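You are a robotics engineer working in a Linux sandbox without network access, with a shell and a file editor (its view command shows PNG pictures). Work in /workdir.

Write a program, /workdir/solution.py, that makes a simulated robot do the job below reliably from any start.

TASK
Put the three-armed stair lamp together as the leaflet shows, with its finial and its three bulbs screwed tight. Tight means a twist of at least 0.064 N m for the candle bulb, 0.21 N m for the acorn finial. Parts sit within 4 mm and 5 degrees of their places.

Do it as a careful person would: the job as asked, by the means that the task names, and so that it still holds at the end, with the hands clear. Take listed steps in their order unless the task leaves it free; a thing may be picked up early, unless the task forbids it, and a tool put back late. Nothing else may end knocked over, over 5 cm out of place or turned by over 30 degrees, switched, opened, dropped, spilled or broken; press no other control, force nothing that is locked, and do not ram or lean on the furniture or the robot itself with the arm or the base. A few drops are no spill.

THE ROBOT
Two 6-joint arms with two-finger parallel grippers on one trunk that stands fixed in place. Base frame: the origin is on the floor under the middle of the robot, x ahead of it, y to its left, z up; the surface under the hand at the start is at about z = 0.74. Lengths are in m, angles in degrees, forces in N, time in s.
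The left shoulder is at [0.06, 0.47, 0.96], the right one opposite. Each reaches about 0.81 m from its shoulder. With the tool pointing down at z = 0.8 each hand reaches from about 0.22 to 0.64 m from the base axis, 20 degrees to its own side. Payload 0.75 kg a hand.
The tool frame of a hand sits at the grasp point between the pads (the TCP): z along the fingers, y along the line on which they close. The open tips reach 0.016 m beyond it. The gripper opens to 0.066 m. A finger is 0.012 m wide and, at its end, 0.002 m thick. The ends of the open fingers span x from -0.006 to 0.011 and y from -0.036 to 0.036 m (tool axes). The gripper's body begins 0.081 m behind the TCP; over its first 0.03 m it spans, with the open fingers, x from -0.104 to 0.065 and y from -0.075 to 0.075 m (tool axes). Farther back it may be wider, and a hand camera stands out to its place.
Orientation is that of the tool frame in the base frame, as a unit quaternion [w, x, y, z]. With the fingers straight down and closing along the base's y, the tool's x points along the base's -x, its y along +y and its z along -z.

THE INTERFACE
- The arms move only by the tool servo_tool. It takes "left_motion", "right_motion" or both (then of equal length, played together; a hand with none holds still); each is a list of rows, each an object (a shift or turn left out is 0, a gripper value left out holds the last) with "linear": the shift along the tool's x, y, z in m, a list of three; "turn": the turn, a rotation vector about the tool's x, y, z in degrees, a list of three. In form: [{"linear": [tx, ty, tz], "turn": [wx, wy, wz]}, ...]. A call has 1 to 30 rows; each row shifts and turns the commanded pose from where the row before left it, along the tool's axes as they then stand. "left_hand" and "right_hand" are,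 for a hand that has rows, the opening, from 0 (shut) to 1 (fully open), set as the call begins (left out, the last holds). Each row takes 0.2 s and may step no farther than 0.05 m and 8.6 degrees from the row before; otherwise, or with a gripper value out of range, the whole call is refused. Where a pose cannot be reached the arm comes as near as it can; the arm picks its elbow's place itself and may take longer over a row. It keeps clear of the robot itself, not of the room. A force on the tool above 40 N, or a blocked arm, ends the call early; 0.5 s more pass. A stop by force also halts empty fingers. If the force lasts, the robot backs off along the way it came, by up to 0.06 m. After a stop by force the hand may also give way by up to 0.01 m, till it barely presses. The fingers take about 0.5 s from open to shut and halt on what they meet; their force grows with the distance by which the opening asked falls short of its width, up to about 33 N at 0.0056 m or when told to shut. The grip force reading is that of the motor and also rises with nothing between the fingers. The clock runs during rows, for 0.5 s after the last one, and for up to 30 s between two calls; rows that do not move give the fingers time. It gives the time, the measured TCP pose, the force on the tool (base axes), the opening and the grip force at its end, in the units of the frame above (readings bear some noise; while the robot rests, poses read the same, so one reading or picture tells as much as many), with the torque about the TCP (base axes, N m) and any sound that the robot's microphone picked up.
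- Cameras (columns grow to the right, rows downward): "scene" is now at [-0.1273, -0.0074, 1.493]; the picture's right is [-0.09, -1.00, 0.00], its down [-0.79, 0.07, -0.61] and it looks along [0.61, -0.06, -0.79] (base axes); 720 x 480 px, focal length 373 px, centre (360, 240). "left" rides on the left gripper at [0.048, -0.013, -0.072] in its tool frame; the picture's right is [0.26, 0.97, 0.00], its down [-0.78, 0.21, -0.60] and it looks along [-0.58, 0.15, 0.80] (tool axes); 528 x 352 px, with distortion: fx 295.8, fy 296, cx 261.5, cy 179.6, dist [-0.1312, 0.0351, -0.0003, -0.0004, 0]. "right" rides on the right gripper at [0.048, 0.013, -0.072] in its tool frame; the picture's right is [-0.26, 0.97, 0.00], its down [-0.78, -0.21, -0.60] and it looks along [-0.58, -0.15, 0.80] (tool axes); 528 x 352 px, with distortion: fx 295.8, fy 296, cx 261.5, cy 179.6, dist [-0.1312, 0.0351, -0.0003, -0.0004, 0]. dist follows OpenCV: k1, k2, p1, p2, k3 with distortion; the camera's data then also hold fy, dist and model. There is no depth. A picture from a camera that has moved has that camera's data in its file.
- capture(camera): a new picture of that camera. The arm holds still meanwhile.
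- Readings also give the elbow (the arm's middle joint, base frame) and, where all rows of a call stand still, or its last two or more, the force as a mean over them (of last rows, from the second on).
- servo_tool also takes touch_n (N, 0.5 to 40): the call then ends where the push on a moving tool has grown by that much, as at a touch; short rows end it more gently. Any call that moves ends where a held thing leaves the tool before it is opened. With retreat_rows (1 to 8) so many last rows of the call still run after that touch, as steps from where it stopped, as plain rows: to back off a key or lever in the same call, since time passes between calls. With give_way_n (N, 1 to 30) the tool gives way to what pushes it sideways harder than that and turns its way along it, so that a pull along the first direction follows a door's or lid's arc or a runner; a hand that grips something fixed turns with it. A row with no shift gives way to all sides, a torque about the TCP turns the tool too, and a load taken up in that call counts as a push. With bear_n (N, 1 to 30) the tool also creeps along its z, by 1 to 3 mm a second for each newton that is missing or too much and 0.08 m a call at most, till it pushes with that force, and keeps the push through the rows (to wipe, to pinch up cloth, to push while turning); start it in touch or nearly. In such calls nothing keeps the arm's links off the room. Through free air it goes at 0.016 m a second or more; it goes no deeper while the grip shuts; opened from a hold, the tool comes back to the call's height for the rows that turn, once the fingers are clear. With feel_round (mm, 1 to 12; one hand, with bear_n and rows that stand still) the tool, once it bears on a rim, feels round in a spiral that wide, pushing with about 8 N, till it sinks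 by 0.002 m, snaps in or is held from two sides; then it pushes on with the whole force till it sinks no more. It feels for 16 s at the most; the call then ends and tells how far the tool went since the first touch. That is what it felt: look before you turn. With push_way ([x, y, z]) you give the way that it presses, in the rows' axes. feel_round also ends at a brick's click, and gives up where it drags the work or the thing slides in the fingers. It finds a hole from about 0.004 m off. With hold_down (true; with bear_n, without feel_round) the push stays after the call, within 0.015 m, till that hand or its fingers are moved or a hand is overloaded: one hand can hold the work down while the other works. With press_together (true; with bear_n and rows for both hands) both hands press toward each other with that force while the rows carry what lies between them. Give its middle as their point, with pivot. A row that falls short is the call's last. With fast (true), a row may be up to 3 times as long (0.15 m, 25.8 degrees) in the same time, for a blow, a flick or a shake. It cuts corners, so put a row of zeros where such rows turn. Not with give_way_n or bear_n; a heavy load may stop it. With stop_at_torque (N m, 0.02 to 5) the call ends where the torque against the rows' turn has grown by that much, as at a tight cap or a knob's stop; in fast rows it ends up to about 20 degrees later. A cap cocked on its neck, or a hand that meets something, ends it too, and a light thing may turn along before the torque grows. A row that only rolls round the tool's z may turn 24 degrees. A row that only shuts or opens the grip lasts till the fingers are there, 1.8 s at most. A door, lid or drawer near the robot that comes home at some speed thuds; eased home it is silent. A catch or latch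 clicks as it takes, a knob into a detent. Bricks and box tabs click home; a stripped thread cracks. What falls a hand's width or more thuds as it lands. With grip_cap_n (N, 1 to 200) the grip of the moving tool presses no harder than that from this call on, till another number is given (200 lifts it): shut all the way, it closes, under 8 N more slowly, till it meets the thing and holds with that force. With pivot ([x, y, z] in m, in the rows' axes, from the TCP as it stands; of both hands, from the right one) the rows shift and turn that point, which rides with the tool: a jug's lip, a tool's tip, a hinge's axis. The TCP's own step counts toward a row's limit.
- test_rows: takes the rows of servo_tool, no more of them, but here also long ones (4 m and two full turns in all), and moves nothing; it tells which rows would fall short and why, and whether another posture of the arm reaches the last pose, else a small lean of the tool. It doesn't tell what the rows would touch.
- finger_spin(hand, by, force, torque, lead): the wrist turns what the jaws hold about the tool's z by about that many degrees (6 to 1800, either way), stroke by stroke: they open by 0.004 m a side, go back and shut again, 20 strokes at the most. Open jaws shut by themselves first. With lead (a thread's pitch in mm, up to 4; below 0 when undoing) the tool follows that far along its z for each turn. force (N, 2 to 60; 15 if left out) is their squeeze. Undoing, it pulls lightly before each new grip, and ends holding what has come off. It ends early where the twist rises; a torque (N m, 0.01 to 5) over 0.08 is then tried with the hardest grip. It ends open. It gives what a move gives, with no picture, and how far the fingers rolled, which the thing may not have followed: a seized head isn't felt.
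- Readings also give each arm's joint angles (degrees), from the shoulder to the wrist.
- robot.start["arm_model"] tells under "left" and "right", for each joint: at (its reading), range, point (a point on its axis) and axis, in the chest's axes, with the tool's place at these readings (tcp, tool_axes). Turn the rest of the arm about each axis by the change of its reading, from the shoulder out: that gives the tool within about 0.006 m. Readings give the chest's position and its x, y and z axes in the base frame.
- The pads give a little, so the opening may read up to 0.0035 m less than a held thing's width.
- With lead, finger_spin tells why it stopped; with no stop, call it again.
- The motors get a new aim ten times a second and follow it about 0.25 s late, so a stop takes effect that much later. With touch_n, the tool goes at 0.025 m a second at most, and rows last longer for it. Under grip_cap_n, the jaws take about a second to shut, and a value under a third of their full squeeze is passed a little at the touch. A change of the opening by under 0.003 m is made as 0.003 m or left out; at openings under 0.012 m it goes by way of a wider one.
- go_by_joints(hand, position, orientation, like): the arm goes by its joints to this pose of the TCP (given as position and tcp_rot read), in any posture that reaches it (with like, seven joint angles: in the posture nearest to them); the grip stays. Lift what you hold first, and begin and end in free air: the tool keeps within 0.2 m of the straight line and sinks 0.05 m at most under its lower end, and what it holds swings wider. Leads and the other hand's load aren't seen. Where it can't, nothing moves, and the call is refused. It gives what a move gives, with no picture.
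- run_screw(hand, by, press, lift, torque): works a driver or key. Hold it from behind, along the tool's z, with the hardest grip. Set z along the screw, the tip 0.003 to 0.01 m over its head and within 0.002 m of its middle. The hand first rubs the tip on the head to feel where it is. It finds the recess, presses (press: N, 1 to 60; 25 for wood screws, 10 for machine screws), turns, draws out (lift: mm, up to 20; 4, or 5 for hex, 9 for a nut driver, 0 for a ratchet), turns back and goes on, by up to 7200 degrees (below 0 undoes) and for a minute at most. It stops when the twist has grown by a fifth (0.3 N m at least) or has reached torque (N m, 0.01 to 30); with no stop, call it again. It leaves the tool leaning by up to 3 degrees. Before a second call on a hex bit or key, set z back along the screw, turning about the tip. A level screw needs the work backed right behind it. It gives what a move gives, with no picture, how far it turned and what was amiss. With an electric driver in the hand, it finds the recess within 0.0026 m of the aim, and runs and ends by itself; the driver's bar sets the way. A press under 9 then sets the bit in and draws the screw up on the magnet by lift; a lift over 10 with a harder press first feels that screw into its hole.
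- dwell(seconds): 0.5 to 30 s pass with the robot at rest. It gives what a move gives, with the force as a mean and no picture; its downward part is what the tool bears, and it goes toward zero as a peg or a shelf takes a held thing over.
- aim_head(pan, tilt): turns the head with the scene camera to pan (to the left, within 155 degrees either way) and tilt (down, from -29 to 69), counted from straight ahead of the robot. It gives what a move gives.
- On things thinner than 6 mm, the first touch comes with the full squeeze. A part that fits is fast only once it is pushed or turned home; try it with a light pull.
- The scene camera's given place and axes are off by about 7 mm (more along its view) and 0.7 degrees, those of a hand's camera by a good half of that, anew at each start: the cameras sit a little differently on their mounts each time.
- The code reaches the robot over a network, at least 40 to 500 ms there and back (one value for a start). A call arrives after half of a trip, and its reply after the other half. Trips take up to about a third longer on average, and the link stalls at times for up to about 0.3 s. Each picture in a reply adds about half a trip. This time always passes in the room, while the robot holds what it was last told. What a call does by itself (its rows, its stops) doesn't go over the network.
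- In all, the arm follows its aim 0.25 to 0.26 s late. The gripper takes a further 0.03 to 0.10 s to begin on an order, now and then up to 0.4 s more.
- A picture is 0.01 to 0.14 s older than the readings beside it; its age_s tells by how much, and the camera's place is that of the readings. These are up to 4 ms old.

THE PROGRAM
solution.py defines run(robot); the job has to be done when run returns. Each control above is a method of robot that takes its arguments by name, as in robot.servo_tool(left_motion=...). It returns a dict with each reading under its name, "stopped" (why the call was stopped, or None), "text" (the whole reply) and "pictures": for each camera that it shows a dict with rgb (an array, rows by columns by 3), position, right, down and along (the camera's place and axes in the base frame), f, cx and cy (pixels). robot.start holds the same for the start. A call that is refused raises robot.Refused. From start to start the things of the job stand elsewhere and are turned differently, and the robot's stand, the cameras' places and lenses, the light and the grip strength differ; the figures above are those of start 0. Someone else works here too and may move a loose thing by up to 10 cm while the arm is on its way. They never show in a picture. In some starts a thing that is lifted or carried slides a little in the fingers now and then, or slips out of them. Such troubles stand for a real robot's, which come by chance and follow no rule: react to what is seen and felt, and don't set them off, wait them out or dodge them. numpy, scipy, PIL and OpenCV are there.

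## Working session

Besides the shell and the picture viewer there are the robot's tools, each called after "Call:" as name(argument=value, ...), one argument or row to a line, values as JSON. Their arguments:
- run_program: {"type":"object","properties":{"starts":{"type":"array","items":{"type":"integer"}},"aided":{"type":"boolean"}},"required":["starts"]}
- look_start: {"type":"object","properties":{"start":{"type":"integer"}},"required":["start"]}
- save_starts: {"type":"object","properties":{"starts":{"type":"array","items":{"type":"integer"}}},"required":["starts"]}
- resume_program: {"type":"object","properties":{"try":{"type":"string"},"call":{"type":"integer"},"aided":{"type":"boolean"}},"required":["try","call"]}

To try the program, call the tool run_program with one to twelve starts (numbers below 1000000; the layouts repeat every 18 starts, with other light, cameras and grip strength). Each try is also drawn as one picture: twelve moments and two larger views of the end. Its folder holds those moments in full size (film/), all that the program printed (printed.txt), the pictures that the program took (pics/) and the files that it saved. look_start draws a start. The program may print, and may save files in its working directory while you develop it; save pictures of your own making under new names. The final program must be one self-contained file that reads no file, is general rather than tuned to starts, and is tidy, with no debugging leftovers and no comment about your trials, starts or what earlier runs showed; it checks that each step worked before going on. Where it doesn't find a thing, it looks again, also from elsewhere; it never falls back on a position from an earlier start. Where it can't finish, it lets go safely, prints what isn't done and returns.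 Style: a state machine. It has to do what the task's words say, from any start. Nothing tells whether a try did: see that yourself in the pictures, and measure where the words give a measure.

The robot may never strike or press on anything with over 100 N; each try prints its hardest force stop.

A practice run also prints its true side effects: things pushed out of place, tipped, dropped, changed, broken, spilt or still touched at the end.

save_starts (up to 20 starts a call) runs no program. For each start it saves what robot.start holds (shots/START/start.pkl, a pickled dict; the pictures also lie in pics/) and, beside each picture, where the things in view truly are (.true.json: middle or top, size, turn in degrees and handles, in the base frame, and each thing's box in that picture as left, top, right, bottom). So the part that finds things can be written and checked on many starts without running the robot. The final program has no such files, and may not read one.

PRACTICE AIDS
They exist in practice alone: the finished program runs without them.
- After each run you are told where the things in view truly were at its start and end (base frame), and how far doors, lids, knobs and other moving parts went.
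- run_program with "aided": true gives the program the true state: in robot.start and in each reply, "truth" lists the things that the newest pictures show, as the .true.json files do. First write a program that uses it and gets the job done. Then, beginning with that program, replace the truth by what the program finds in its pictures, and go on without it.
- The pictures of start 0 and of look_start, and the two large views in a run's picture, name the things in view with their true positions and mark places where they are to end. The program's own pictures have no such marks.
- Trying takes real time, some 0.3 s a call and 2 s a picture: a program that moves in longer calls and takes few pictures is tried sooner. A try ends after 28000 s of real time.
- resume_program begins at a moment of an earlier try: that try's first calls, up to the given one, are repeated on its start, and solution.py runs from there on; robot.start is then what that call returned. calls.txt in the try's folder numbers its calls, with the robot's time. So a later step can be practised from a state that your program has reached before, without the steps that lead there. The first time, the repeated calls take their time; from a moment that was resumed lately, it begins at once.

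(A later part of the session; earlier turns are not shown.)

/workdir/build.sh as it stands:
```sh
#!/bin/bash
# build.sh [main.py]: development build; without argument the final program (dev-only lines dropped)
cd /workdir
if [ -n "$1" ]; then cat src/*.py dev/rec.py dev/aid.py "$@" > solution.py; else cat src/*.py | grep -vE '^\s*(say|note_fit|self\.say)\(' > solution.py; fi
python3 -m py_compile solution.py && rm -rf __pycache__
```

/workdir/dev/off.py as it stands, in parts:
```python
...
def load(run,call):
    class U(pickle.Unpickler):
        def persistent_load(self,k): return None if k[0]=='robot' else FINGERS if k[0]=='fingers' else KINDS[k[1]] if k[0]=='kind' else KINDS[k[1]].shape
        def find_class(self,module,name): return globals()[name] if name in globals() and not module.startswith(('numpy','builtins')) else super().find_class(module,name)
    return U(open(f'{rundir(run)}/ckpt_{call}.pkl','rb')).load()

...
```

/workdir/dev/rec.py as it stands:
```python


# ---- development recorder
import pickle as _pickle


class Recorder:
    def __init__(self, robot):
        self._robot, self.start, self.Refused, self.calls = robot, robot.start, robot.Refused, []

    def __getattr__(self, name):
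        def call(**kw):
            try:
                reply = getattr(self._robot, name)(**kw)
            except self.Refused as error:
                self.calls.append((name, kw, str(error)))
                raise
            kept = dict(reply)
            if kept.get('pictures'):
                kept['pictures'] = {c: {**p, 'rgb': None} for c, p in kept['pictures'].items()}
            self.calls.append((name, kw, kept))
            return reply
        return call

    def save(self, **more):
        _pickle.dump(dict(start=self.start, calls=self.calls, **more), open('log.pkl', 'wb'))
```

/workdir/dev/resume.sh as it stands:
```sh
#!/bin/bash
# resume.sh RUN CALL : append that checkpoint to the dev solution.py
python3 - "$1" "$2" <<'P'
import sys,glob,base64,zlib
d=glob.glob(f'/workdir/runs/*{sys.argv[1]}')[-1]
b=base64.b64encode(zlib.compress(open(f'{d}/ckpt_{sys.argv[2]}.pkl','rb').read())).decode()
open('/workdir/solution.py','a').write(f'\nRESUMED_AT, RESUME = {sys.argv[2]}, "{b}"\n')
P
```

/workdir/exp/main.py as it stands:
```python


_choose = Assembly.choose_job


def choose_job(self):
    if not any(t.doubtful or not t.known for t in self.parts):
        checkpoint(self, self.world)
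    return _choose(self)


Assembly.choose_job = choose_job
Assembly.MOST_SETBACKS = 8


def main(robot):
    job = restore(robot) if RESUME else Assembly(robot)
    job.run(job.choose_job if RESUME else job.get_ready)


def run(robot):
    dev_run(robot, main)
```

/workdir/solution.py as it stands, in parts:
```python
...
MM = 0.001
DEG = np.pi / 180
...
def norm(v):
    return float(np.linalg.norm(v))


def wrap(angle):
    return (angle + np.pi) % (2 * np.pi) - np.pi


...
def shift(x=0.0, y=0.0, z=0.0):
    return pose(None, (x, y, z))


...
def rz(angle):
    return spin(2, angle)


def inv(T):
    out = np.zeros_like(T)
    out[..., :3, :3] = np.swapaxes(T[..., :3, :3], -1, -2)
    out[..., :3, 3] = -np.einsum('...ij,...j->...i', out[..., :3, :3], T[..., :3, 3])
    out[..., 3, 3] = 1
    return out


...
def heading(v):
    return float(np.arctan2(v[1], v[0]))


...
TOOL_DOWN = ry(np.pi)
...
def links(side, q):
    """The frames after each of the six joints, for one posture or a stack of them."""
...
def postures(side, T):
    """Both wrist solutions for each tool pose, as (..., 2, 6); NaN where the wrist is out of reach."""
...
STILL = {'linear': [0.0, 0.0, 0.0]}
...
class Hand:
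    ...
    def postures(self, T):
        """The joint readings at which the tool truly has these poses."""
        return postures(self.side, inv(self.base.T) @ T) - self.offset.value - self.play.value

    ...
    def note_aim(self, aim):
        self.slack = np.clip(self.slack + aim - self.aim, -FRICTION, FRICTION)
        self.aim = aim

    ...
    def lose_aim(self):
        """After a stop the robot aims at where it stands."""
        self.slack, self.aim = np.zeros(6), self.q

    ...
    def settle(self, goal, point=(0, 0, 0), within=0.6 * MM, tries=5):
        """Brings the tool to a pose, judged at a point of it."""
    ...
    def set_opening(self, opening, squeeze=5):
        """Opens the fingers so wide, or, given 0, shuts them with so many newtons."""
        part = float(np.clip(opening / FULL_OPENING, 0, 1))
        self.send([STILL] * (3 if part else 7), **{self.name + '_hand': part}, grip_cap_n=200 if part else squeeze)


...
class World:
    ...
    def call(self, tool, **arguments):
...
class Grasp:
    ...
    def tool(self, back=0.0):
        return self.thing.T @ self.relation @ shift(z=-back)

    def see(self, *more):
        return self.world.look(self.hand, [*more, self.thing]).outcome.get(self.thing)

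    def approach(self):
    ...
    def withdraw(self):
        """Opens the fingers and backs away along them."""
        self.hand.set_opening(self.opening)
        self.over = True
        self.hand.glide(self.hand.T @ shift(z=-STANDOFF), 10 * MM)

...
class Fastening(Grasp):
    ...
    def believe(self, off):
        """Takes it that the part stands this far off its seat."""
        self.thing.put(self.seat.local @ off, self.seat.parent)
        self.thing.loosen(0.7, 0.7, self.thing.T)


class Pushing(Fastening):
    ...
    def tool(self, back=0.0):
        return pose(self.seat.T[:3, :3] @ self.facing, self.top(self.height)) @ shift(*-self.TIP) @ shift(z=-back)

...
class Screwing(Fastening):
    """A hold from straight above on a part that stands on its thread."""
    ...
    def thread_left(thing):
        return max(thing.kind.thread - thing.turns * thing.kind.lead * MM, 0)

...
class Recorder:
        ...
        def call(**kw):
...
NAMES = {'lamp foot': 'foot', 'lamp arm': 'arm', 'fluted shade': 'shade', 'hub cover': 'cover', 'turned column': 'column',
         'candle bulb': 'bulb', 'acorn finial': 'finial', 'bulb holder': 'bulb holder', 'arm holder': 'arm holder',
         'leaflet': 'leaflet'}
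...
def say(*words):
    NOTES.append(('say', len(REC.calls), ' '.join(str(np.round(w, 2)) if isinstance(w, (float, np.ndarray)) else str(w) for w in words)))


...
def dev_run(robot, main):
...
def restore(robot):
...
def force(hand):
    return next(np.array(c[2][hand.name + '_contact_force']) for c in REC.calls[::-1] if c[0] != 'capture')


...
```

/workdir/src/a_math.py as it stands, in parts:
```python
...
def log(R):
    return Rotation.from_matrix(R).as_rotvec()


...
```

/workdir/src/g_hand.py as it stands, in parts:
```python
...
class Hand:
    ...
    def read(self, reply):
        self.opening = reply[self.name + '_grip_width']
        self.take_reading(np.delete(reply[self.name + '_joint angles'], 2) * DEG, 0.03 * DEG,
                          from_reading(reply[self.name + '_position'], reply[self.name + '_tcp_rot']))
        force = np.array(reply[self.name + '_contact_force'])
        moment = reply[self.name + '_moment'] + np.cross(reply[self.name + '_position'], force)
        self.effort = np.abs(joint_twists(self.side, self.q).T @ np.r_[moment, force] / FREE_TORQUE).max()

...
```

```bash
cd /workdir && python3 - <<'E'
import pickle,numpy as np
L=pickle.load(open('runs/018_start54/log.pkl','rb'))
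for i in (543,548,582,594,643,648,653,701,707,781):
    c=L['calls'][i-1]; print(i,c[1]); t=c[2]['text']; print(t[:420].replace('\n',' | ')); print('   ',[k for k in c[2] if not k.startswith(('left','right'))], c[2]['left_moment'], c[2]['left_contact_force'], c[2]['left_finger_force'])
print(L['calls'][542][2]['text'])
print(L['calls'][544][2]['truth'][:3])
E
```

```text
543 {'hand': 'left', 'by': 360, 'force': 30, 'torque': 0.27, 'lead': 1.25}
time: 1018.7 | left_position: [0.3443, 0.0675, 0.9371] | left_tcp_rot: [0.007, 0.529, 0.848, 0.032] | left_contact_force: [0.4, -0.6, 0.5] | left_mean force: [0.29, -0.42, 0.02] | left_moment: [0.03, 0.04, -0.03] | left_grip_width: 0.0659 | left_finger_force: 0.0 | left_joint angles: [56.2, 29.8, 0.0, 70.7, -3.7, 80.5, -7.2] | left_elbow: [0.172, 0.3031, 1.1911] | right_position: [0.3168, -0.4481, 1.0626] | right_tcp_rot: [0.092, -0.043, 
    ['stopped', 'text', 'time', 'chest position', 'chest axes', 'head pan, tilt', 'fingers rolled', 'strokes', 'truth', 'pictures'] [0.03, 0.04, -0.03] [0.4, -0.6, 0.5] 0.0
548 {'hand': 'left', 'by': 360, 'force': 30, 'torque': 0.27, 'lead': 1.25}
time: 1073.1 | left_position: [0.3422, 0.0696, 0.9327] | left_tcp_rot: [-0.015, 0.992, 0.12, 0.017] | left_contact_force: [-0.3, 0.8, -0.4] | left_mean force: [-0.39, 0.27, -1.41] | left_moment: [-0.03, -0.02, 0.03] | left_grip_width: 0.0651 | left_finger_force: 0.1 | left_joint angles: [55.8, 29.2, 0.0, 72.5, -2.6, 79.1, -109.9] | left_elbow: [0.171, 0.3061, 1.193] | right_position: [0.3166, -0.4483, 1.063] | right_tcp_rot: [0.093, -0.04
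    ['stopped', 'text', 'time', 'chest position', 'chest axes', 'head pan, tilt', 'fingers rolled', 'strokes', 'truth', 'pictures'] [-0.03, -0.02, 0.03] [-0.3, 0.8, -0.4] 0.1
582 {'hand': 'left', 'by': 360, 'force': 30, 'torque': 0.27, 'lead': 1.25}
time: 1473.6 | left_position: [0.3595, 0.0652, 0.9363] | left_tcp_rot: [-0.025, 0.998, -0.056, 0.025] | left_contact_force: [1.2, -1.1, 1.1] | left_mean force: [1.01, -1.4, 1.49] | left_moment: [0.11, 0.04, 0.05] | left_grip_width: 0.0 | left_finger_force: 16.7 | left_joint angles: [55.1, 31.9, 0.0, 67.2, -4.2, 81.3, -130.7] | left_elbow: [0.1799, 0.2982, 1.183] | right_position: [0.3166, -0.4484, 1.0631] | right_tcp_rot: [0.093, -0.044, 
    ['stopped', 'text', 'time', 'chest position', 'chest axes', 'head pan, tilt', 'fingers rolled', 'strokes', 'truth', 'pictures'] [0.11, 0.04, 0.05] [1.2, -1.1, 1.1] 16.7
594 {'hand': 'left', 'by': 360, 'force': 30, 'torque': 0.27, 'lead': 1.25}
time: 1506.3 | left_position: [0.3424, 0.0744, 0.9366] | left_tcp_rot: [-0.025, 0.954, 0.299, 0.026] | left_contact_force: [-0.5, 0.0, 1.0] | left_mean force: [0.56, -0.25, 0.14] | left_moment: [0.02, -0.05, -0.07] | left_grip_width: 0.0437 | left_finger_force: 0.0 | left_joint angles: [56.0, 29.2, 0.0, 71.8, -3.7, 81.0, -88.7] | left_elbow: [0.171, 0.3059, 1.1931] | right_position: [0.3166, -0.4484, 1.0631] | right_tcp_rot: [0.093, -0.04
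    ['stopped', 'text', 'time', 'chest position', 'chest axes', 'head pan, tilt', 'fingers rolled', 'strokes', 'truth', 'pictures'] [0.02, -0.05, -0.07] [-0.5, 0.0, 1.0] 0.0
643 {'hand': 'left', 'by': 360, 'force': 16, 'torque': 0.085, 'lead': 2.8}
time: 1613.0 | left_position: [0.258, 0.1449, 0.8888] | left_tcp_rot: [0.005, 0.483, 0.875, 0.035] | left_contact_force: [0.6, -1.6, 0.3] | left_mean force: [0.8, -1.75, -0.21] | left_moment: [-0.03, -0.02, 0.03] | left_grip_width: 0.0386 | left_finger_force: 0.0 | left_joint angles: [60.6, 13.2, 0.0, 106.9, -4.3, 61.6, 4.8] | left_elbow: [0.1221, 0.36, 1.239] | right_position: [0.3174, -0.4474, 1.0604] | right_tcp_rot: [0.091, -0.039, 0.
    ['stopped', 'text', 'time', 'chest position', 'chest axes', 'head pan, tilt', 'fingers rolled', 'strokes', 'truth', 'pictures'] [-0.03, -0.02, 0.03] [0.6, -1.6, 0.3] 0.0
648 {'hand': 'left', 'by': 360, 'force': 16, 'torque': 0.085, 'lead': 2.8}
time: 1650.5 | left_position: [0.2601, 0.148, 0.8847] | left_tcp_rot: [-0.004, 0.47, 0.882, 0.023] | left_contact_force: [0.2, -0.4, -0.7] | left_mean force: [-0.14, -0.31, -1.55] | left_moment: [-0.01, -0.05, 0.05] | left_grip_width: 0.0395 | left_finger_force: 0.0 | left_joint angles: [59.2, 13.5, 0.0, 107.4, -2.3, 61.0, 4.1] | left_elbow: [0.125, 0.36, 1.2379] | right_position: [0.3172, -0.4476, 1.0607] | right_tcp_rot: [0.092, -0.039,
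    ['stopped', 'text', 'time', 'chest position', 'chest axes', 'head pan, tilt', 'fingers rolled', 'strokes', 'truth', 'pictures'] [-0.01, -0.05, 0.05] [0.2, -0.4, -0.7] 0.0
653 {'hand': 'left', 'by': 360, 'force': 16, 'torque': 0.085, 'lead': 2.8}
time: 1670.4 | left_position: [0.2625, 0.1434, 0.892] | left_tcp_rot: [0.0, 0.358, 0.934, 0.022] | left_contact_force: [-0.3, 0.3, -0.2] | left_mean force: [0.1, 0.27, -0.04] | left_moment: [-0.07, -0.05, -0.02] | left_grip_width: 0.0393 | left_finger_force: 0.1 | left_joint angles: [59.3, 13.5, 0.0, 105.8, -2.3, 62.4, 18.4] | left_elbow: [0.125, 0.36, 1.2379] | right_position: [0.3172, -0.4477, 1.0608] | right_tcp_rot: [0.092, -0.039, 0.
    ['stopped', 'text', 'time', 'chest position', 'chest axes', 'head pan, tilt', 'fingers rolled', 'strokes', 'truth', 'pictures'] [-0.07, -0.05, -0.02] [-0.3, 0.3, -0.2] 0.1
701 {'hand': 'left', 'by': 360, 'force': 16, 'torque': 0.085, 'lead': 2.8}
time: 1782.3 | left_position: [0.4401, 0.1042, 0.8819] | left_tcp_rot: [-0.032, 0.983, 0.18, 0.019] | left_contact_force: [1.0, -2.0, 0.6] | left_mean force: [1.26, -1.36, 0.15] | left_moment: [0.0, 0.03, 0.03] | left_grip_width: 0.038 | left_finger_force: 0.1 | left_joint angles: [45.4, 40.8, 0.0, 62.1, -3.9, 78.9, -113.1] | left_elbow: [0.2302, 0.298, 1.148] | right_position: [0.3169, -0.4483, 1.0634] | right_tcp_rot: [0.094, -0.044, 0.
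    ['stopped', 'text', 'time', 'chest position', 'chest axes', 'head pan, tilt', 'fingers rolled', 'strokes', 'truth', 'pictures'] [0.0, 0.03, 0.03] [1.0, -2.0, 0.6] 0.1
707 {'hand': 'left', 'by': 360, 'force': 16, 'torque': 0.085, 'lead': 2.8}
time: 1882.8 | left_position: [0.4421, 0.0992, 0.8695] | left_tcp_rot: [-0.019, 0.971, 0.234, 0.045] | left_contact_force: [0.2, -0.8, -0.2] | left_mean force: [0.02, 0.09, 0.1] | left_moment: [0.04, 0.02, -0.01] | left_grip_width: 0.0659 | left_finger_force: 0.1 | left_joint angles: [46.2, 40.7, 0.0, 64.9, -5.8, 73.8, -105.1] | left_elbow: [0.227, 0.2959, 1.149] | right_position: [0.3167, -0.4486, 1.0638] | right_tcp_rot: [0.095, -0.044,
    ['stopped', 'text', 'time', 'chest position', 'chest axes', 'head pan, tilt', 'fingers rolled', 'strokes', 'truth', 'pictures'] [0.04, 0.02, -0.01] [0.2, -0.8, -0.2] 0.1
781 {'hand': 'left', 'by': 360, 'force': 16, 'torque': 0.085, 'lead': 2.8}
time: 2060.7 | left_position: [0.3136, -0.0391, 0.87] | left_tcp_rot: [0.034, 0.745, 0.666, 0.012] | left_contact_force: [-0.2, 2.2, 0.3] | left_mean force: [-0.84, 2.63, 0.24] | left_moment: [0.02, 0.05, -0.03] | left_grip_width: 0.0659 | left_finger_force: 0.1 | left_joint angles: [64.4, 47.4, 0.0, 52.1, -2.5, 77.1, -31.6] | left_elbow: [0.1732, 0.2341, 1.1192] | right_position: [0.318, -0.4478, 1.0633] | right_tcp_rot: [0.093, -0.039, 
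    ['stopped', 'text', 'time', 'chest position', 'chest axes', 'head pan, tilt', 'fingers rolled', 'strokes', 'truth', 'pictures'] [0.02, 0.05, -0.03] [-0.2, 2.2, 0.3] 0.1
time: 1018.7
left_position: [0.3443, 0.0675, 0.9371]
left_tcp_rot: [0.007, 0.529, 0.848, 0.032]
left_contact_force: [0.4, -0.6, 0.5]
left_mean force: [0.29, -0.42, 0.02]
left_moment: [0.03, 0.04, -0.03]
left_grip_width: 0.0659
left_finger_force: 0.0
left_joint angles: [56.2, 29.8, 0.0, 70.7, -3.7, 80.5, -7.2]
left_elbow: [0.172, 0.3031, 1.1911]
right_position: [0.3168, -0.4481, 1.0626]
right_tcp_rot: [0.092, -0.043, 0.995, 0.003]
right_contact_force: [0.9, 0.1, 0.4]
right_mean force: [0.34, 0.35, -0.04]
right_moment: [0.02, 0.03, 0.01]
right_grip_width: 0.0502
right_finger_force: 0.2
right_joint angles: [4.9, -26.2, 0.0, 115.5, 0.0, 80.1, -0.2]
right_elbow: [-0.019, -0.477, 1.2559]
chest position: [0.0001, 0.0, 0.96]
chest axes: [[1.0, 0.0, 0.0], [0.0, 1.0, 0.0], [0.0, 0.0, 1.0]]
head pan, tilt: [0.0, 50.0]
fingers rolled: 360.0
strokes: 4
[{'name': 'lamp foot', 'centre': [0.341, 0.07, 0.834], 'size': [0.14, 0.14, 0.188], 'yaw': 167.0, 'tilt': 0, 'foot_top_z': [0.74, 0.928]}, {'name': 'lamp arm', 'centre': [0.325, -0.002, 0.823], 'size': [0.122, 0.052, 0.066], 'yaw': -103.0, 'tilt': 2, 'foot_top_z': [0.788, 0.858]}, {'name': 'fluted shade', 'centre': [0.613, -0.27, 0.78], 'size': [0.06, 0.057, 0.08], 'yaw': 29.0, 'tilt': 0, 'foot_top_z': [0.74, 0.82]}]
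```

```bash
cd /workdir && cat > exp/x7.py <<'E'


def tz(hand):
    r = next(c[2] for c in REC.calls[::-1] if c[0] != 'capture')
    return float(np.array(r[hand.name + '_moment']) @ hand.T[:3, 2])


def tru(thing):
    t = REC.calls[-1][2].get('truth', [])
    return [(x['centre'][2], x['yaw'], x['tilt']) for x in t if NAMES.get(x['name']) == thing.kind.name and norm(x['centre'] - thing.middle) < .04]


def roll(hand, degrees, per_row, sink=0.0, **more):
    n = int(np.ceil(abs(degrees) / per_row))
    rows = []
    for _ in range(n):
        rows.append({'turn': [0, 0, degrees / n], 'linear': [0, 0, sink / n]})
        T = links(hand.side, hand.aim)[-1] @ shift(z=sink / n) @ rz(degrees / n * DEG)
        found = hand.aim + wrap(postures(hand.side, T) - hand.aim)
        hand.note_aim(found[np.argmin(np.nan_to_num(np.abs(found - hand.aim).sum(1), nan=99))])
    r = hand.call('servo_tool', **{hand.name + '_motion': rows + [STILL] * (n < 30)}, **more)
    if r['stopped']:
        hand.lose_aim()
    return r


def main(robot):
    job = restore(robot)
    world = job.world
    thing = next(t for t in job.parts if t.kind.torque and t.in_lamp and not t.done)
    bulb = thing.kind.name == 'bulb'
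    if bulb:
        thing.kind.thread = 5.6 * MM
        thing.seat.local = shift(z=-10.5 * MM)
    g = Screwing(world, thing)
    g.approach()
    hand = g.hand
    q0 = hand.q[5]
    roll(hand, -24, 24)
    sign = np.sign(hand.q[5] - q0) * -1
    say('sign', sign)
    total = 0
    plan = [(300, 6, 8), (300, 6, 8), (300, 6, 8), (60, 16, 2), (60, 200, 2)] if bulb else [(300, 8, 8)] * 9 + [(60, 16, 2), (60, 200, 2)]
    for amount, cap, per in plan:
        roll(hand, (-150 * sign - hand.q[5] / DEG) * sign, 24)
        g.facing = (rz(heading((inv(g.seat.T) @ hand.T)[:3, 1]) - np.pi / 2) @ TOOL_DOWN)[:3, :3]
        g.see(g.seat.parent)
        hand.settle(g.tool(), within=1 * MM, tries=3)
        say('start', (inv(g.tool()) @ hand.T)[:3, 3] / MM, hand.q / DEG, tru(thing))
        hand.set_opening(0, cap)
        say('grip', cap, hand.opening / MM, REC.calls[-1][2][hand.name + '_finger_force'], tz(hand))
        step = 60 if per == 8 else 4
        for k in range(amount // step):
            r = roll(hand, step, per, thing.kind.lead * MM * step / 360)
            thing.turns += step / 360
            say('  ', round(thing.turns * 360), 'tz', round(tz(hand), 3), 'lag', (hand.aim[5] + hand.sag[5] - hand.q[5]) / DEG, 'F', force(hand), hand.opening / MM, tru(thing), r['stopped'], [l for l in r['text'].splitlines() if 'sound' in l or 'hear' in l])
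        hand.set_opening(g.opening)
        g.believe(shift(z=g.thread_left(thing)))
    g.withdraw()


def run(robot):
    dev_run(robot, main)
E
./build.sh exp/x7.py && bash dev/resume.sh 018_start54 630 && ls -la solution.py
```

```text
-rw-r--r-- 1 agent agent 618815 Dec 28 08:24 solution.py
```

Call:
resume_program(
  try="018_start54",
  call=630,
  aided=true,
)

```text
start 54: the program ran to its end; ended at 1734 s after 90 calls; force stops 0; side effects: none; picture: runs/019_start54/film.png
truly, at the start (base frame, m): lamp foot middle [0.487, 0.046, 0.834], turned 165.0 degrees; lamp arm middle [0.449, 0.46, 0.771], turned -177.0 degrees; fluted shade middle [0.613, -0.27, 0.78], turned 29.0 degrees; lamp arm middle [0.494, 0.286, 0.785], turned 1.0 degrees; fluted shade middle [0.708, -0.379, 0.78], turned -138.0 degrees; lamp arm middle [0.606, 0.316, 0.771], turned 85.0 degrees; fluted shade middle [0.451, -0.441, 0.78], turned 42.0 degrees; hub cover middle [0.334, 0.236, 0.754], turned -26.0 degrees; turned column middle [0.288, 0.383, 0.77], turned -8.0 degrees; candle bulb middle [0.349, 0.032, 0.753], turned -142.0 degrees; candle bulb middle [0.326, -0.117, 0.753], turned -102.0 degrees; candle bulb middle [0.331, -0.273, 0.753], turned -106.0 degrees; acorn finial middle [0.316, -0.209, 0.754], turned -31.0 degrees; arm holder middle [0.489, 0.286, 0.757], turned -89.0 degrees; bulb holder middle [0.44, -0.25, 0.75], turned -90.0 degrees; leaflet middle [0.704, 0.03, 0.873], turned -90.0 degrees
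truly, at the end (base frame, m): lamp foot middle [0.334, 0.074, 0.834], turned 167.0 degrees; lamp arm middle [0.317, 0.002, 0.825], turned -103.0 degrees; fluted shade middle [0.613, -0.27, 0.78], turned 29.0 degrees; lamp arm middle [0.405, 0.095, 0.825], turned 17.0 degrees; fluted shade middle [0.708, -0.379, 0.78], turned -138.0 degrees; lamp arm middle [0.281, 0.126, 0.825], turned 135.0 degrees; fluted shade middle [0.451, -0.441, 0.78], turned 42.0 degrees; hub cover middle [0.334, 0.074, 0.842], turned -37.0 degrees; turned column middle [0.334, 0.074, 0.886], turned 159.0 degrees; candle bulb middle [0.256, 0.15, 0.88], turned -55.0 degrees; candle bulb middle [0.331, -0.119, 0.753], turned -22.0 degrees; candle bulb middle [0.331, -0.273, 0.753], turned -106.0 degrees; acorn finial middle [0.334, 0.074, 0.935], turned 116.0 degrees; arm holder middle [0.489, 0.286, 0.757], turned -89.0 degrees; bulb holder middle [0.44, -0.25, 0.75], turned -90.0 degrees
```

```bash
cd /workdir && python3 dev/lg.py 019_start54 | cut -c1-200; cat runs/019_start54/printed.txt
```

```text
0 take bulb 11 left pitch 0.0 yaw 165.0 cost 0.0 [ 60.71  12.25 106.54  -4.98  61.45   3.95]
12 settled [ 0.17  0.2   0.06  0.25  0.29 -0.6 ]
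13 sign -1.0
18 start [-0.73  0.1   0.04] [ 60.37  12.34 106.99  -4.39  61.89 150.61] [(0.887, -123.0, 0)]
19 grip 6 25.8 5.0 0.02
20    60 tz -0.03 lag -0.56 F [-1.6  1.6  1.1] 25.8 [(0.887, 178.0, 0)] None []
21    120 tz -0.05 lag -0.6 F [-0.7  1.2  0.5] 25.6 [(0.886, 118.0, 0)] None []
22    180 tz -0.1 lag -0.48 F [-2.1  3.3  1.6] 25.6 [(0.886, 59.0, 0)] None []
23    240 tz -0.1 lag -0.62 F [-2.  2.  2.] 25.6 [(0.885, 0.0, 0)] None []
24    300 tz -0.08 lag -0.62 F [-3.   2.6  2.2] 25.6 [(0.885, -60.0, 0)] None []
28 start [0.73 0.1  0.72] [ 60.58  12.97 106.68  -4.19  61.59 149.56] [(0.885, -60.0, 0)]
29 grip 6 25.4 5.6 -0.04
30    360 tz -0.11 lag -0.82 F [-2.5  3.1  1.1] 25.4 [(0.885, -119.0, 0)] None []
31    420 tz -0.03 lag -0.29 F [-2.8  3.   2.5] 25.4 [(0.884, 179.0, 0)] None []
32    480 tz -0.0 lag -0.39 F [-3.8  4.6  3.1] 25.2 [(0.884, 120.0, 0)] None []
33    540 tz -0.08 lag -0.87 F [-1.   2.2  2.7] 25.2 [(0.883, 61.0, 0)] None []
34    600 tz -0.07 lag -0.61 F [-2.7  2.2  3.9] 25.4 [(0.883, 0.0, 0)] None []
39 start [-0.58  0.19  1.02] [ 60.37  12.54 107.81  -3.6   59.99 149.41] [(0.883, 0.0, 0)]
40 grip 6 25.4 5.4 0.01
41    660 tz -0.08 lag -0.73 F [ 3.6 -2.7 -0.4] 25.4 [(0.882, -59.0, 0)] None []
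42    720 tz -0.04 lag -0.96 F [ 2.5 -2.7 -0.4] 25.4 [(0.882, -118.0, 0)] None []
43    780 tz -0.06 lag -0.72 F [ 1.6 -1.5  1.7] 25.4 [(0.882, -177.0, 0)] None []
44    840 tz -0.08 lag -0.8 F [ 1.2 -1.5 -0.4] 25.4 [(0.881, 123.0, 0)] None []
45    900 tz -0.06 lag -0.52 F [-0.2  0.2 -0.2] 25.4 [(0.881, 63.0, 0)] None []
50 start [-0.39  0.39 -0.62] [ 59.51  11.71 109.1   -2.46  58.73 148.23] [(0.88, 63.0, 0)]
51 grip 16 25.2 14.5 -0.0
52    904 tz -0.04 lag -0.08 F [ 2.2 -3.2  0. ] 25.2 [(0.88, 59.0, 0)] None []
53    908 tz -0.06 lag -0.49 F [ 1.8 -2.  -0.5] 25.2 [(0.88, 56.0, 0)] None []
54    912 tz -0.03 lag 0.03 F [ 2.3 -3.1  0.1] 25.2 [(0.88, 51.0, 0)] None []
55    916 tz -0.04 lag -0.08 F [ 3.1 -4.  -0.4] 25.2 [(0.88, 47.0, 0)] None []
56    920 tz -0.1 lag 0.14 F [ 4.  -4.6 -0.2] 25.2 [(0.88, 43.0, 0)] None []
57    924 tz -0.08 lag -0.12 F [ 3.6 -4.  -0.4] 25.2 [(0.88, 40.0, 0)] None []
58    928 tz -0.08 lag 0.15 F [ 3.5 -3.7  0.1] 25.2 [(0.88, 35.0, 0)] None []
59    932 tz -0.06 lag 0.14 F [ 2.6 -4.4 -0.3] 25.2 [(0.88, 31.0, 0)] None []
60    936 tz -0.13 lag -0.23 F [ 3.2 -3.8 -0.4] 25.2 [(0.88, 28.0, 0)] None []
61    940 tz -0.14 lag -0.39 F [ 3.7 -3.5 -2.1] 25.2 [(0.88, 24.0, 0)] None []
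62    944 tz -0.1 lag -0.17 F [ 3.1 -3.   0.1] 25.2 [(0.88, 20.0, 0)] None []
63    948 tz -0.12 lag -0.28 F [ 3.6 -3.7 -1.1] 25.2 [(0.88, 16.0, 0)] None []
64    952 tz -0.12 lag -0.53 F [ 4.1 -4.6 -1.4] 25.2 [(0.88, 12.0, 0)] None []
65    956 tz -0.09 lag -0.28 F [ 5.1 -4.6 -1.2] 25.2 [(0.88, 8.0, 0)] None []
66    960 tz -0.09 lag -0.28 F [ 3.1 -3.9 -0.9] 25.2 [(0.88, 4.0, 0)] None []
71 start [-0.54 -0.58  0.44] [ 58.82  11.3  109.95  -2.14  57.76 148.81] [(0.88, 4.0, 0)]
72 grip 200 25.0 22.2 -0.04
73    964 tz -0.07 lag 0.35 F [ 2.2 -3.1  0.2] 25.0 [(0.88, 0.0, 0)] None []
74    968 tz -0.06 lag 0.07 F [ 4.3 -5.5 -0.1] 25.0 [(0.88, -4.0, 0)] None []
75    972 tz -0.1 lag -0.03 F [ 4.9 -5.8 -0.8] 25.0 [(0.88, -7.0, 0)] None []
76    976 tz -0.06 lag 0.23 F [ 3.6 -4.9 -1. ] 25.0 [(0.88, -12.0, 0)] None []
77    980 tz -0.1 lag -0.01 F [ 4.8 -4.3 -1.7] 25.0 [(0.88, -15.0, 0)] None []
78    984 tz -0.09 lag 0.07 F [ 4.5 -5.4 -1.6] 25.0 [(0.88, -19.0, 0)] None []
79    988 tz -0.07 lag 0.22 F [ 4.4 -6.5 -0.7] 25.0 [(0.88, -23.0, 0)] None []
80    992 tz -0.1 lag 0.25 F [ 4.7 -5.5 -0.2] 25.0 [(0.88, -27.0, 0)] None []
81    996 tz -0.1 lag 0.04 F [ 4.5 -6.4 -0.2] 25.0 [(0.88, -31.0, 0)] None []
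82    1000 tz -0.03 lag 0.15 F [ 5.2 -6.9 -0.5] 25.0 [(0.88, -35.0, 0)] None []
83    1004 tz -0.08 lag 0.25 F [ 5.9 -6.7 -1.2] 25.0 [(0.88, -39.0, 0)] None []
84    1008 tz -0.03 lag -0.06 F [ 4.7 -6.1 -1.8] 25.0 [(0.88, -43.0, 0)] None []
85    1012 tz -0.12 lag -0.01 F [ 4.9 -4.9 -2. ] 25.0 [(0.88, -47.0, 0)] None []
86    1016 tz -0.1 lag 0.02 F [ 5.  -6.9 -0.2] 25.0 [(0.88, -51.0, 0)] None []
87    1020 tz -0.14 lag -0.13 F [ 4.6 -5.3 -0.9] 25.0 [(0.88, -55.0, 0)] None []
```

```bash
cd /workdir && python3 - <<'E'
import pickle,numpy as np
for run in ('019_start54','018_start54'):
    L=pickle.load(open(f'runs/{run}/log.pkl','rb'))
    last=None
    for i,c in enumerate(L['calls']):
        if isinstance(c[2],dict):
            f=[(t['centre'],t['yaw']) for t in c[2].get('truth',[]) if t['name']=='lamp foot']
            if f and f!=last: print(i+1,c[0][:7],f[0][0][:2],f[0][1],end='; '); last=f
    print('\n')
E
python3 - <<'E'
import re
p='/workdir/exp/x7.py'; s=open(p).read()
s=s.replace("plan = [(300, 6, 8), (300, 6, 8), (300, 6, 8), (60, 16, 2), (60, 200, 2)] if bulb","plan = [(300, 6, 8), (300, 6, 8), (300, 6, 8), (300, 6, 5), (120, 10, 5), (120, 16, 5), (120, 200, 5)] if bulb")
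s=s.replace("[(60, 16, 2), (60, 200, 2)]\n","[(120, 16, 5), (120, 200, 5)]\n")
s=s.replace("step = 60 if per == 8 else 4","step = 150 if per == 8 else 15")
s=s.replace("thing.kind.thread = 5.6 * MM\n        thing.seat.local = shift(z=-10.5 * MM)","thing.kind.thread, thing.kind.lead = 7.6 * MM, 2.54\n        thing.seat.local = shift(z=-12.2 * MM)")
open(p,'w').write(s)
E
./build.sh exp/x7.py && bash dev/resume.sh 018_start54 630
```

```text
1 go_by_j [0.335, 0.073] 167.0; 66 servo_t [0.335, 0.074] 167.0; 83 servo_t [0.334, 0.074] 167.0; 

1 go_by_j [0.487, 0.046] 165.0; 130 servo_t [0.467, 0.058] 165.0; 131 capture [0.466, 0.058] 165.0; 132 servo_t [0.438, 0.065] 165.0; 134 servo_t [0.434, 0.065] 165.0; 147 servo_t [0.434, 0.064] 165.0; 148 servo_t [0.416, 0.074] 164.0; 150 servo_t [0.387, 0.079] 164.0; 152 servo_t [0.355, 0.074] 166.0; 154 servo_t [0.341, 0.07] 167.0; 554 finger_ [0.342, 0.07] 167.0; 582 finger_ [0.335, 0.073] 168.0; 594 finger_ [0.335, 0.073] 167.0; 762 capture [0.336, 0.073] 167.0; 
```

Call:
resume_program(
  try="018_start54",
  call=630,
  aided=true,
)

```text
start 54: the program ran to its end; ended at 1796 s after 117 calls; force stops 0; side effects: none; picture: runs/020_start54/film.png
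truly, at the start (base frame, m): lamp foot middle [0.487, 0.046, 0.834], turned 165.0 degrees; lamp arm middle [0.449, 0.46, 0.771], turned -177.0 degrees; fluted shade middle [0.613, -0.27, 0.78], turned 29.0 degrees; lamp arm middle [0.494, 0.286, 0.785], turned 1.0 degrees; fluted shade middle [0.708, -0.379, 0.78], turned -138.0 degrees; lamp arm middle [0.606, 0.316, 0.771], turned 85.0 degrees; fluted shade middle [0.451, -0.441, 0.78], turned 42.0 degrees; hub cover middle [0.334, 0.236, 0.754], turned -26.0 degrees; turned column middle [0.288, 0.383, 0.77], turned -8.0 degrees; candle bulb middle [0.349, 0.032, 0.753], turned -142.0 degrees; candle bulb middle [0.326, -0.117, 0.753], turned -102.0 degrees; candle bulb middle [0.331, -0.273, 0.753], turned -106.0 degrees; acorn finial middle [0.316, -0.209, 0.754], turned -31.0 degrees; arm holder middle [0.489, 0.286, 0.757], turned -89.0 degrees; bulb holder middle [0.44, -0.25, 0.75], turned -90.0 degrees; leaflet middle [0.704, 0.03, 0.873], turned -90.0 degrees
truly, at the end (base frame, m): lamp foot middle [0.323, 0.081, 0.834], turned 164.0 degrees; lamp arm middle [0.303, 0.01, 0.825], turned -106.0 degrees; fluted shade middle [0.613, -0.27, 0.78], turned 29.0 degrees; lamp arm middle [0.395, 0.098, 0.825], turned 14.0 degrees; fluted shade middle [0.708, -0.379, 0.78], turned -138.0 degrees; lamp arm middle [0.273, 0.135, 0.825], turned 132.0 degrees; fluted shade middle [0.451, -0.441, 0.78], turned 42.0 degrees; hub cover middle [0.324, 0.08, 0.842], turned -40.0 degrees; turned column middle [0.324, 0.08, 0.886], turned 156.0 degrees; candle bulb middle [0.25, 0.161, 0.879], turned -127.0 degrees; candle bulb middle [0.331, -0.119, 0.753], turned -22.0 degrees; candle bulb middle [0.331, -0.273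, 0.753], turned -106.0 degrees; acorn finial middle [0.323, 0.081, 0.935], turned 113.0 degrees; arm holder middle [0.489, 0.286, 0.757], turned -89.0 degrees; bulb holder middle [0.44, -0.25, 0.75], turned -90.0 degrees
```

```bash
cd /workdir && python3 dev/lg.py 020_start54 | cut -c1-150; cat runs/020_start54/printed.txt
```

```text
0 take bulb 11 left pitch 0.0 yaw 165.0 cost 0.0 [ 60.71  12.22 106.51  -4.98  61.5    3.95]
15 settled [-0.17  1.2  -0.22  0.35  0.42  0.13]
16 sign -1.0
21 start [ 0.2  -0.3  -0.08] [ 60.49  12.7  106.43  -4.61  62.43 149.82] [(0.887, -123.0, 0)]
22 grip 6 25.6 4.3 -0.04
23    150 tz -0.03 lag -0.21 F [ 1.7 -2.7 -0.6] 25.6 [(0.886, 89.0, 0)] None []
24    300 tz -0.07 lag -0.32 F [ 0.3 -2.   1. ] 25.6 [(0.885, -59.0, 0)] None []
30 start [-0.91  0.37  0.74] [ 59.2   11.23 109.18  -2.68  59.1  146.86] [(0.885, -59.0, 0)]
31 grip 6 25.4 5.9 -0.02
32    450 tz -0.07 lag -0.58 F [-0.3 -1.2  1.1] 25.4 [(0.884, 151.0, 0)] None []
33    600 tz -0.05 lag -0.59 F [-2.7  2.8  2.6] 25.4 [(0.883, -1.0, 0)] None []
39 start [-0.39 -0.91  0.31] [ 59.14  11.31 109.5   -2.48  58.2  149.12] [(0.883, -1.0, 0)]
40 grip 6 25.2 5.5 -0.01
41    750 tz -0.06 lag -0.72 F [ 3.4 -3.4 -0.5] 25.4 [(0.881, -143.0, 0)] None []
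42    900 tz -0.09 lag -1.44 F [-2.4  1.7  4. ] 25.4 [(0.88, 69.0, 0)] None []
48 start [-0.53  0.43 -0.03] [ 59.11  11.   110.32  -2.55  58.02 148.95] [(0.88, 69.0, 0)]
49 grip 6 25.4 5.0 0.01
50    915 tz -0.09 lag -0.58 F [-0.7  1.1  1.5] 25.4 [(0.881, 55.0, 0)] None []
51    930 tz -0.03 lag -0.22 F [-0.6  0.1 -0.7] 25.4 [(0.88, 39.0, 0)] None []
52    945 tz -0.07 lag -0.41 F [0.1 0.1 0.3] 25.4 [(0.88, 25.0, 0)] None []
53    960 tz -0.06 lag -0.15 F [1.1 0.8 0.4] 25.4 [(0.88, 9.0, 0)] None []
54    975 tz -0.05 lag -0.06 F [ 0.   0.7 -0.1] 25.6 [(0.88, -6.0, 0)] None []
55    990 tz -0.08 lag -0.23 F [ 1.  -0.5  0.2] 25.6 [(0.88, -20.0, 0)] None []
56    1005 tz -0.08 lag -0.51 F [ 0.7 -0.9 -0.1] 25.6 [(0.88, -35.0, 0)] None []
57    1020 tz -0.04 lag -0.26 F [ 0.3  1.5 -0.3] 25.6 [(0.88, -50.0, 0)] None []
58    1035 tz -0.03 lag -0.36 F [ 1.3 -1.4 -0.7] 25.6 [(0.88, -65.0, 0)] None []
59    1050 tz -0.04 lag -0.51 F [-0.6 -1.1  0. ] 25.6 [(0.88, -80.0, 0)] None []
60    1065 tz -0.06 lag -0.52 F [-0.2 -1.4  0.3] 25.6 [(0.88, -95.0, 0)] None []
61    1080 tz -0.14 lag -0.56 F [ 0.2  1.  -0.7] 25.6 [(0.88, -109.0, 0)] None []
62    1095 tz -0.1 lag -0.58 F [-0.6  0.6  0.3] 25.6 [(0.879, -113.0, 0)] None []
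63    1110 tz -0.08 lag -0.26 F [-0.6  1.6  0.3] 25.6 [(0.879, -117.0, 0)] None []
64    1125 tz -0.08 lag -0.1 F [-0.5 -0.1  0.1] 25.6 [(0.879, -119.0, 0)] None []
65    1140 tz -0.12 lag -0.35 F [-0.5  0.9  0.2] 25.6 [(0.879, -119.0, 0)] None []
66    1155 tz -0.12 lag -0.31 F [-1.5  1.1 -0.4] 25.6 [(0.88, -119.0, 0)] None []
67    1170 tz -0.1 lag -0.64 F [-0.9  1.1  0.3] 25.6 [(0.88, -120.0, 0)] None []
68    1185 tz -0.06 lag -0.37 F [-0.1 -0.6  1.7] 25.6 [(0.88, -122.0, 0)] None []
69    1200 tz -0.11 lag -0.75 F [ 1.  -1.8  0.9] 25.6 [(0.879, -123.0, 0)] None []
75 start [ 0.46 -0.68 -1.44] [ 59.    11.31 109.81  -2.61  58.4  149.71] [(0.879, -123.0, 0)]
76 grip 10 25.4 9.1 0.08
77    1215 tz -0.14 lag -0.51 F [ 2.1 -1.2  0.3] 25.4 [(0.879, -124.0, 0)] None []
78    1230 tz -0.17 lag -0.51 F [ 4.5 -4.1  0.4] 25.4 [(0.879, -124.0, 0)] None []
79    1245 tz -0.18 lag -0.63 F [ 3.6 -3.4 -0.1] 25.6 [(0.879, -124.0, 0)] None []
80    1260 tz -0.18 lag -0.31 F [ 5.5 -5.8 -0.3] 25.6 [(0.879, -124.0, 0)] None []
81    1275 tz -0.22 lag -0.42 F [ 6.4 -5.1 -0.3] 25.4 [(0.879, -123.0, 0)] None []
82    1290 tz -0.14 lag -0.25 F [ 6.4 -5.9  0. ] 23.5 [(0.879, -122.0, 0)] None []
83    1305 tz -0.14 lag -0.22 F [ 5.1 -6.   0.5] 20.4 [(0.879, -123.0, 1)] None []
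84    1320 tz -0.02 lag -0.12 F [ 5.2 -6.9 -1.5] 16.6 [(0.879, -125.0, 1)] None []
90 start [-0.64  1.77  0.67] [ 60.42  10.02 112.11  -2.83  58.91 151.59] [(0.879, -123.0, 0)]
91 grip 16 25.2 14.2 0.05
92    1335 tz -0.28 lag -1.44 F [ 0.9  0.6 -0.3] 25.2 [(0.879, -124.0, 0)] None []
93    1350 tz -0.23 lag -1.46 F [ 1.5  0.4 -0.4] 25.2 [(0.879, -124.0, 0)] None []
94    1365 tz -0.22 lag -1.46 F [ 1.4  1.7 -0.9] 25.2 [(0.879, -125.0, 0)] None []
95    1380 tz -0.15 lag -1.52 F [1.6 0.4 0.4] 25.0 [(0.879, -126.0, 0)] None []
96    1395 tz -0.18 lag -1.14 F [-2.   1.   0.8] 24.1 [(0.879, -127.0, 0)] None []
97    1410 tz -0.24 lag -1.26 F [-4.2  5.   5.1] 23.1 [(0.879, -126.0, 0)] None []
98    1425 tz -0.19 lag -0.72 F [-6.5  6.7  5.4] 20.2 [(0.879, -125.0, 0)] None []
99    1440 tz -0.11 lag -0.66 F [-6.2  8.3  6.2] 15.5 [(0.879, -124.0, 0)] None []
105 start [ 0.01 -0.36 -0.25] [ 59.69   9.93 111.98  -2.69  57.51 146.68] [(0.879, -124.0, 0)]
106 grip 200 25.0 21.9 -0.07
107    1455 tz -0.36 lag -0.69 F [ 2.2 -1.3  0.4] 25.0 [(0.879, -127.0, 0)] None []
108    1470 tz -0.41 lag -0.51 F [ 2.1 -1.8 -0.3] 25.0 [(0.879, -127.0, 0)] None []
109    1485 tz -0.42 lag -0.79 F [ 5.9 -3.2  0.1] 25.0 [(0.879, -127.0, 0)] None []
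110    1500 tz -0.32 lag -0.64 F [ 5.3 -5.   0.8] 25.0 [(0.879, -127.0, 0)] None []
111    1515 tz -0.37 lag -0.63 F [ 4.5 -6.4  0. ] 25.0 [(0.879, -127.0, 0)] None []
112    1530 tz -0.37 lag -0.71 F [ 4.  -3.8 -0.5] 25.0 [(0.879, -127.0, 0)] None []
113    1545 tz -0.33 lag -0.82 F [ 1.8 -3.7  0.2] 25.0 [(0.879, -127.0, 0)] None []
114    1560 tz -0.39 lag -1.03 F [ 1.  -2.9  1.7] 25.0 [(0.879, -127.0, 0)] None []
```

```bash
cd /workdir && python3 - <<'E'
import pickle,numpy as np,glob
for d in sorted(glob.glob('runs/01[5-8]_*')):
    L=pickle.load(open(d+'/log.pkl','rb'))
    out={'left':[], 'right':[]}; tz={'left':[], 'right':[]}
    for c in L['calls']:
        if isinstance(c[2],dict) and c[0]=='servo_tool':
            for h in out:
                if c[1].get(h+'_hand')==0 and c[1].get('grip_cap_n')==200: out[h].append((round(c[2][h+'_grip_width']*1000),c[2][h+'_finger_force']))
        if isinstance(c[2],dict) and c[0]=='go_by_joints':
            h=c[1]['hand']; w,x,y,z=c[2][h+'_tcp_rot']; zz=np.array([2*(x*z+w*y),2*(y*z-w*x),1-2*(x*x+y*y)])
            tz[h].append(zz@c[2][h+'_moment'])
    print(d[5:],{h:sorted(set(v))[:6] for h,v in out.items() if v},[np.round(np.percentile(np.abs(v),[50,90]),2).tolist() for v in tz.values()])
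E
```

```text
015_start22 {'left': [(8, 28.2)]} [[0.03, 0.06], [0.04, 0.06]]
015_start31 {'left': [(23, 20.7)]} [[0.03, 0.05], [0.02, 0.04]]
015_start34 {} [[0.02, 0.06], [0.04, 0.09]]
015_start36 {} [[0.04, 0.07], [0.03, 0.05]]
016_start36 {'left': [(8, 22.8), (20, 23.2)]} [[0.03, 0.06], [0.03, 0.05]]
016_start38 {'left': [(8, 32.9), (20, 32.9), (20, 33.0)]} [[0.03, 0.07], [0.03, 0.06]]
016_start39 {'left': [(20, 30.5), (20, 30.6), (20, 30.8), (20, 31.1), (20, 31.2)], 'right': [(8, 31.3), (23, 29.1)]} [[0.03, 0.07], [0.03, 0.05]]
016_start41 {'left': [(8, 33.3), (20, 32.7), (20, 32.9), (20, 33.3), (24, 32.7), (28, 33.2)], 'right': [(23, 32.7), (23, 33.1), (28, 32.8), (28, 33.1)]} [[0.04, 0.06], [0.03, 0.05]]
017_start36 {'left': [(8, 22.9), (15, 22.9)]} [[0.03, 0.06], [0.03, 0.06]]
017_start38 {'left': [(8, 32.7), (15, 32.7), (20, 32.6)]} [[0.03, 0.06], [0.03, 0.06]]
017_start39 {'left': [(15, 30.8), (15, 31.0)], 'right': [(8, 30.5), (24, 31.3)]} [[0.03, 0.06], [0.02, 0.06]]
017_start41 {'left': [(8, 33.0), (15, 33.3), (15, 33.4), (20, 32.9)], 'right': [(23, 32.9)]} [[0.03, 0.06], [0.03, 0.05]]
018_start42 {'left': [(15, 32.1), (15, 32.2), (15, 32.3), (19, 31.9), (19, 32.1), (20, 31.5)], 'right': [(8, 32.3), (8, 32.4), (15, 32.4), (15, 32.5), (20, 31.3), (20, 31.7)]} [[0.04, 0.06], [0.04, 0.07]]
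018_start43 {'right': [(24, 32.8)]} [[0.03, 0.05], [0.04, 0.07]]
018_start45 {'left': [(8, 25.1), (15, 25.0)], 'right': [(24, 24.9)]} [[0.04, 0.07], [0.03, 0.04]]
018_start46 {} [[0.03, 0.06], [0.04, 0.07]]
018_start47 {'left': [(15, 32.8), (15, 33.2), (20, 32.6), (23, 32.5)], 'right': [(8, 32.8), (25, 32.7), (26, 32.9), (28, 32.9)]} [[0.03, 0.06], [0.03, 0.06]]
018_start54 {'left': [(8, 21.7), (8, 22.3), (15, 21.5), (15, 21.8), (15, 22.1), (23, 21.8)], 'right': [(28, 21.3)]} [[0.03, 0.06], [0.03, 0.05]]
```

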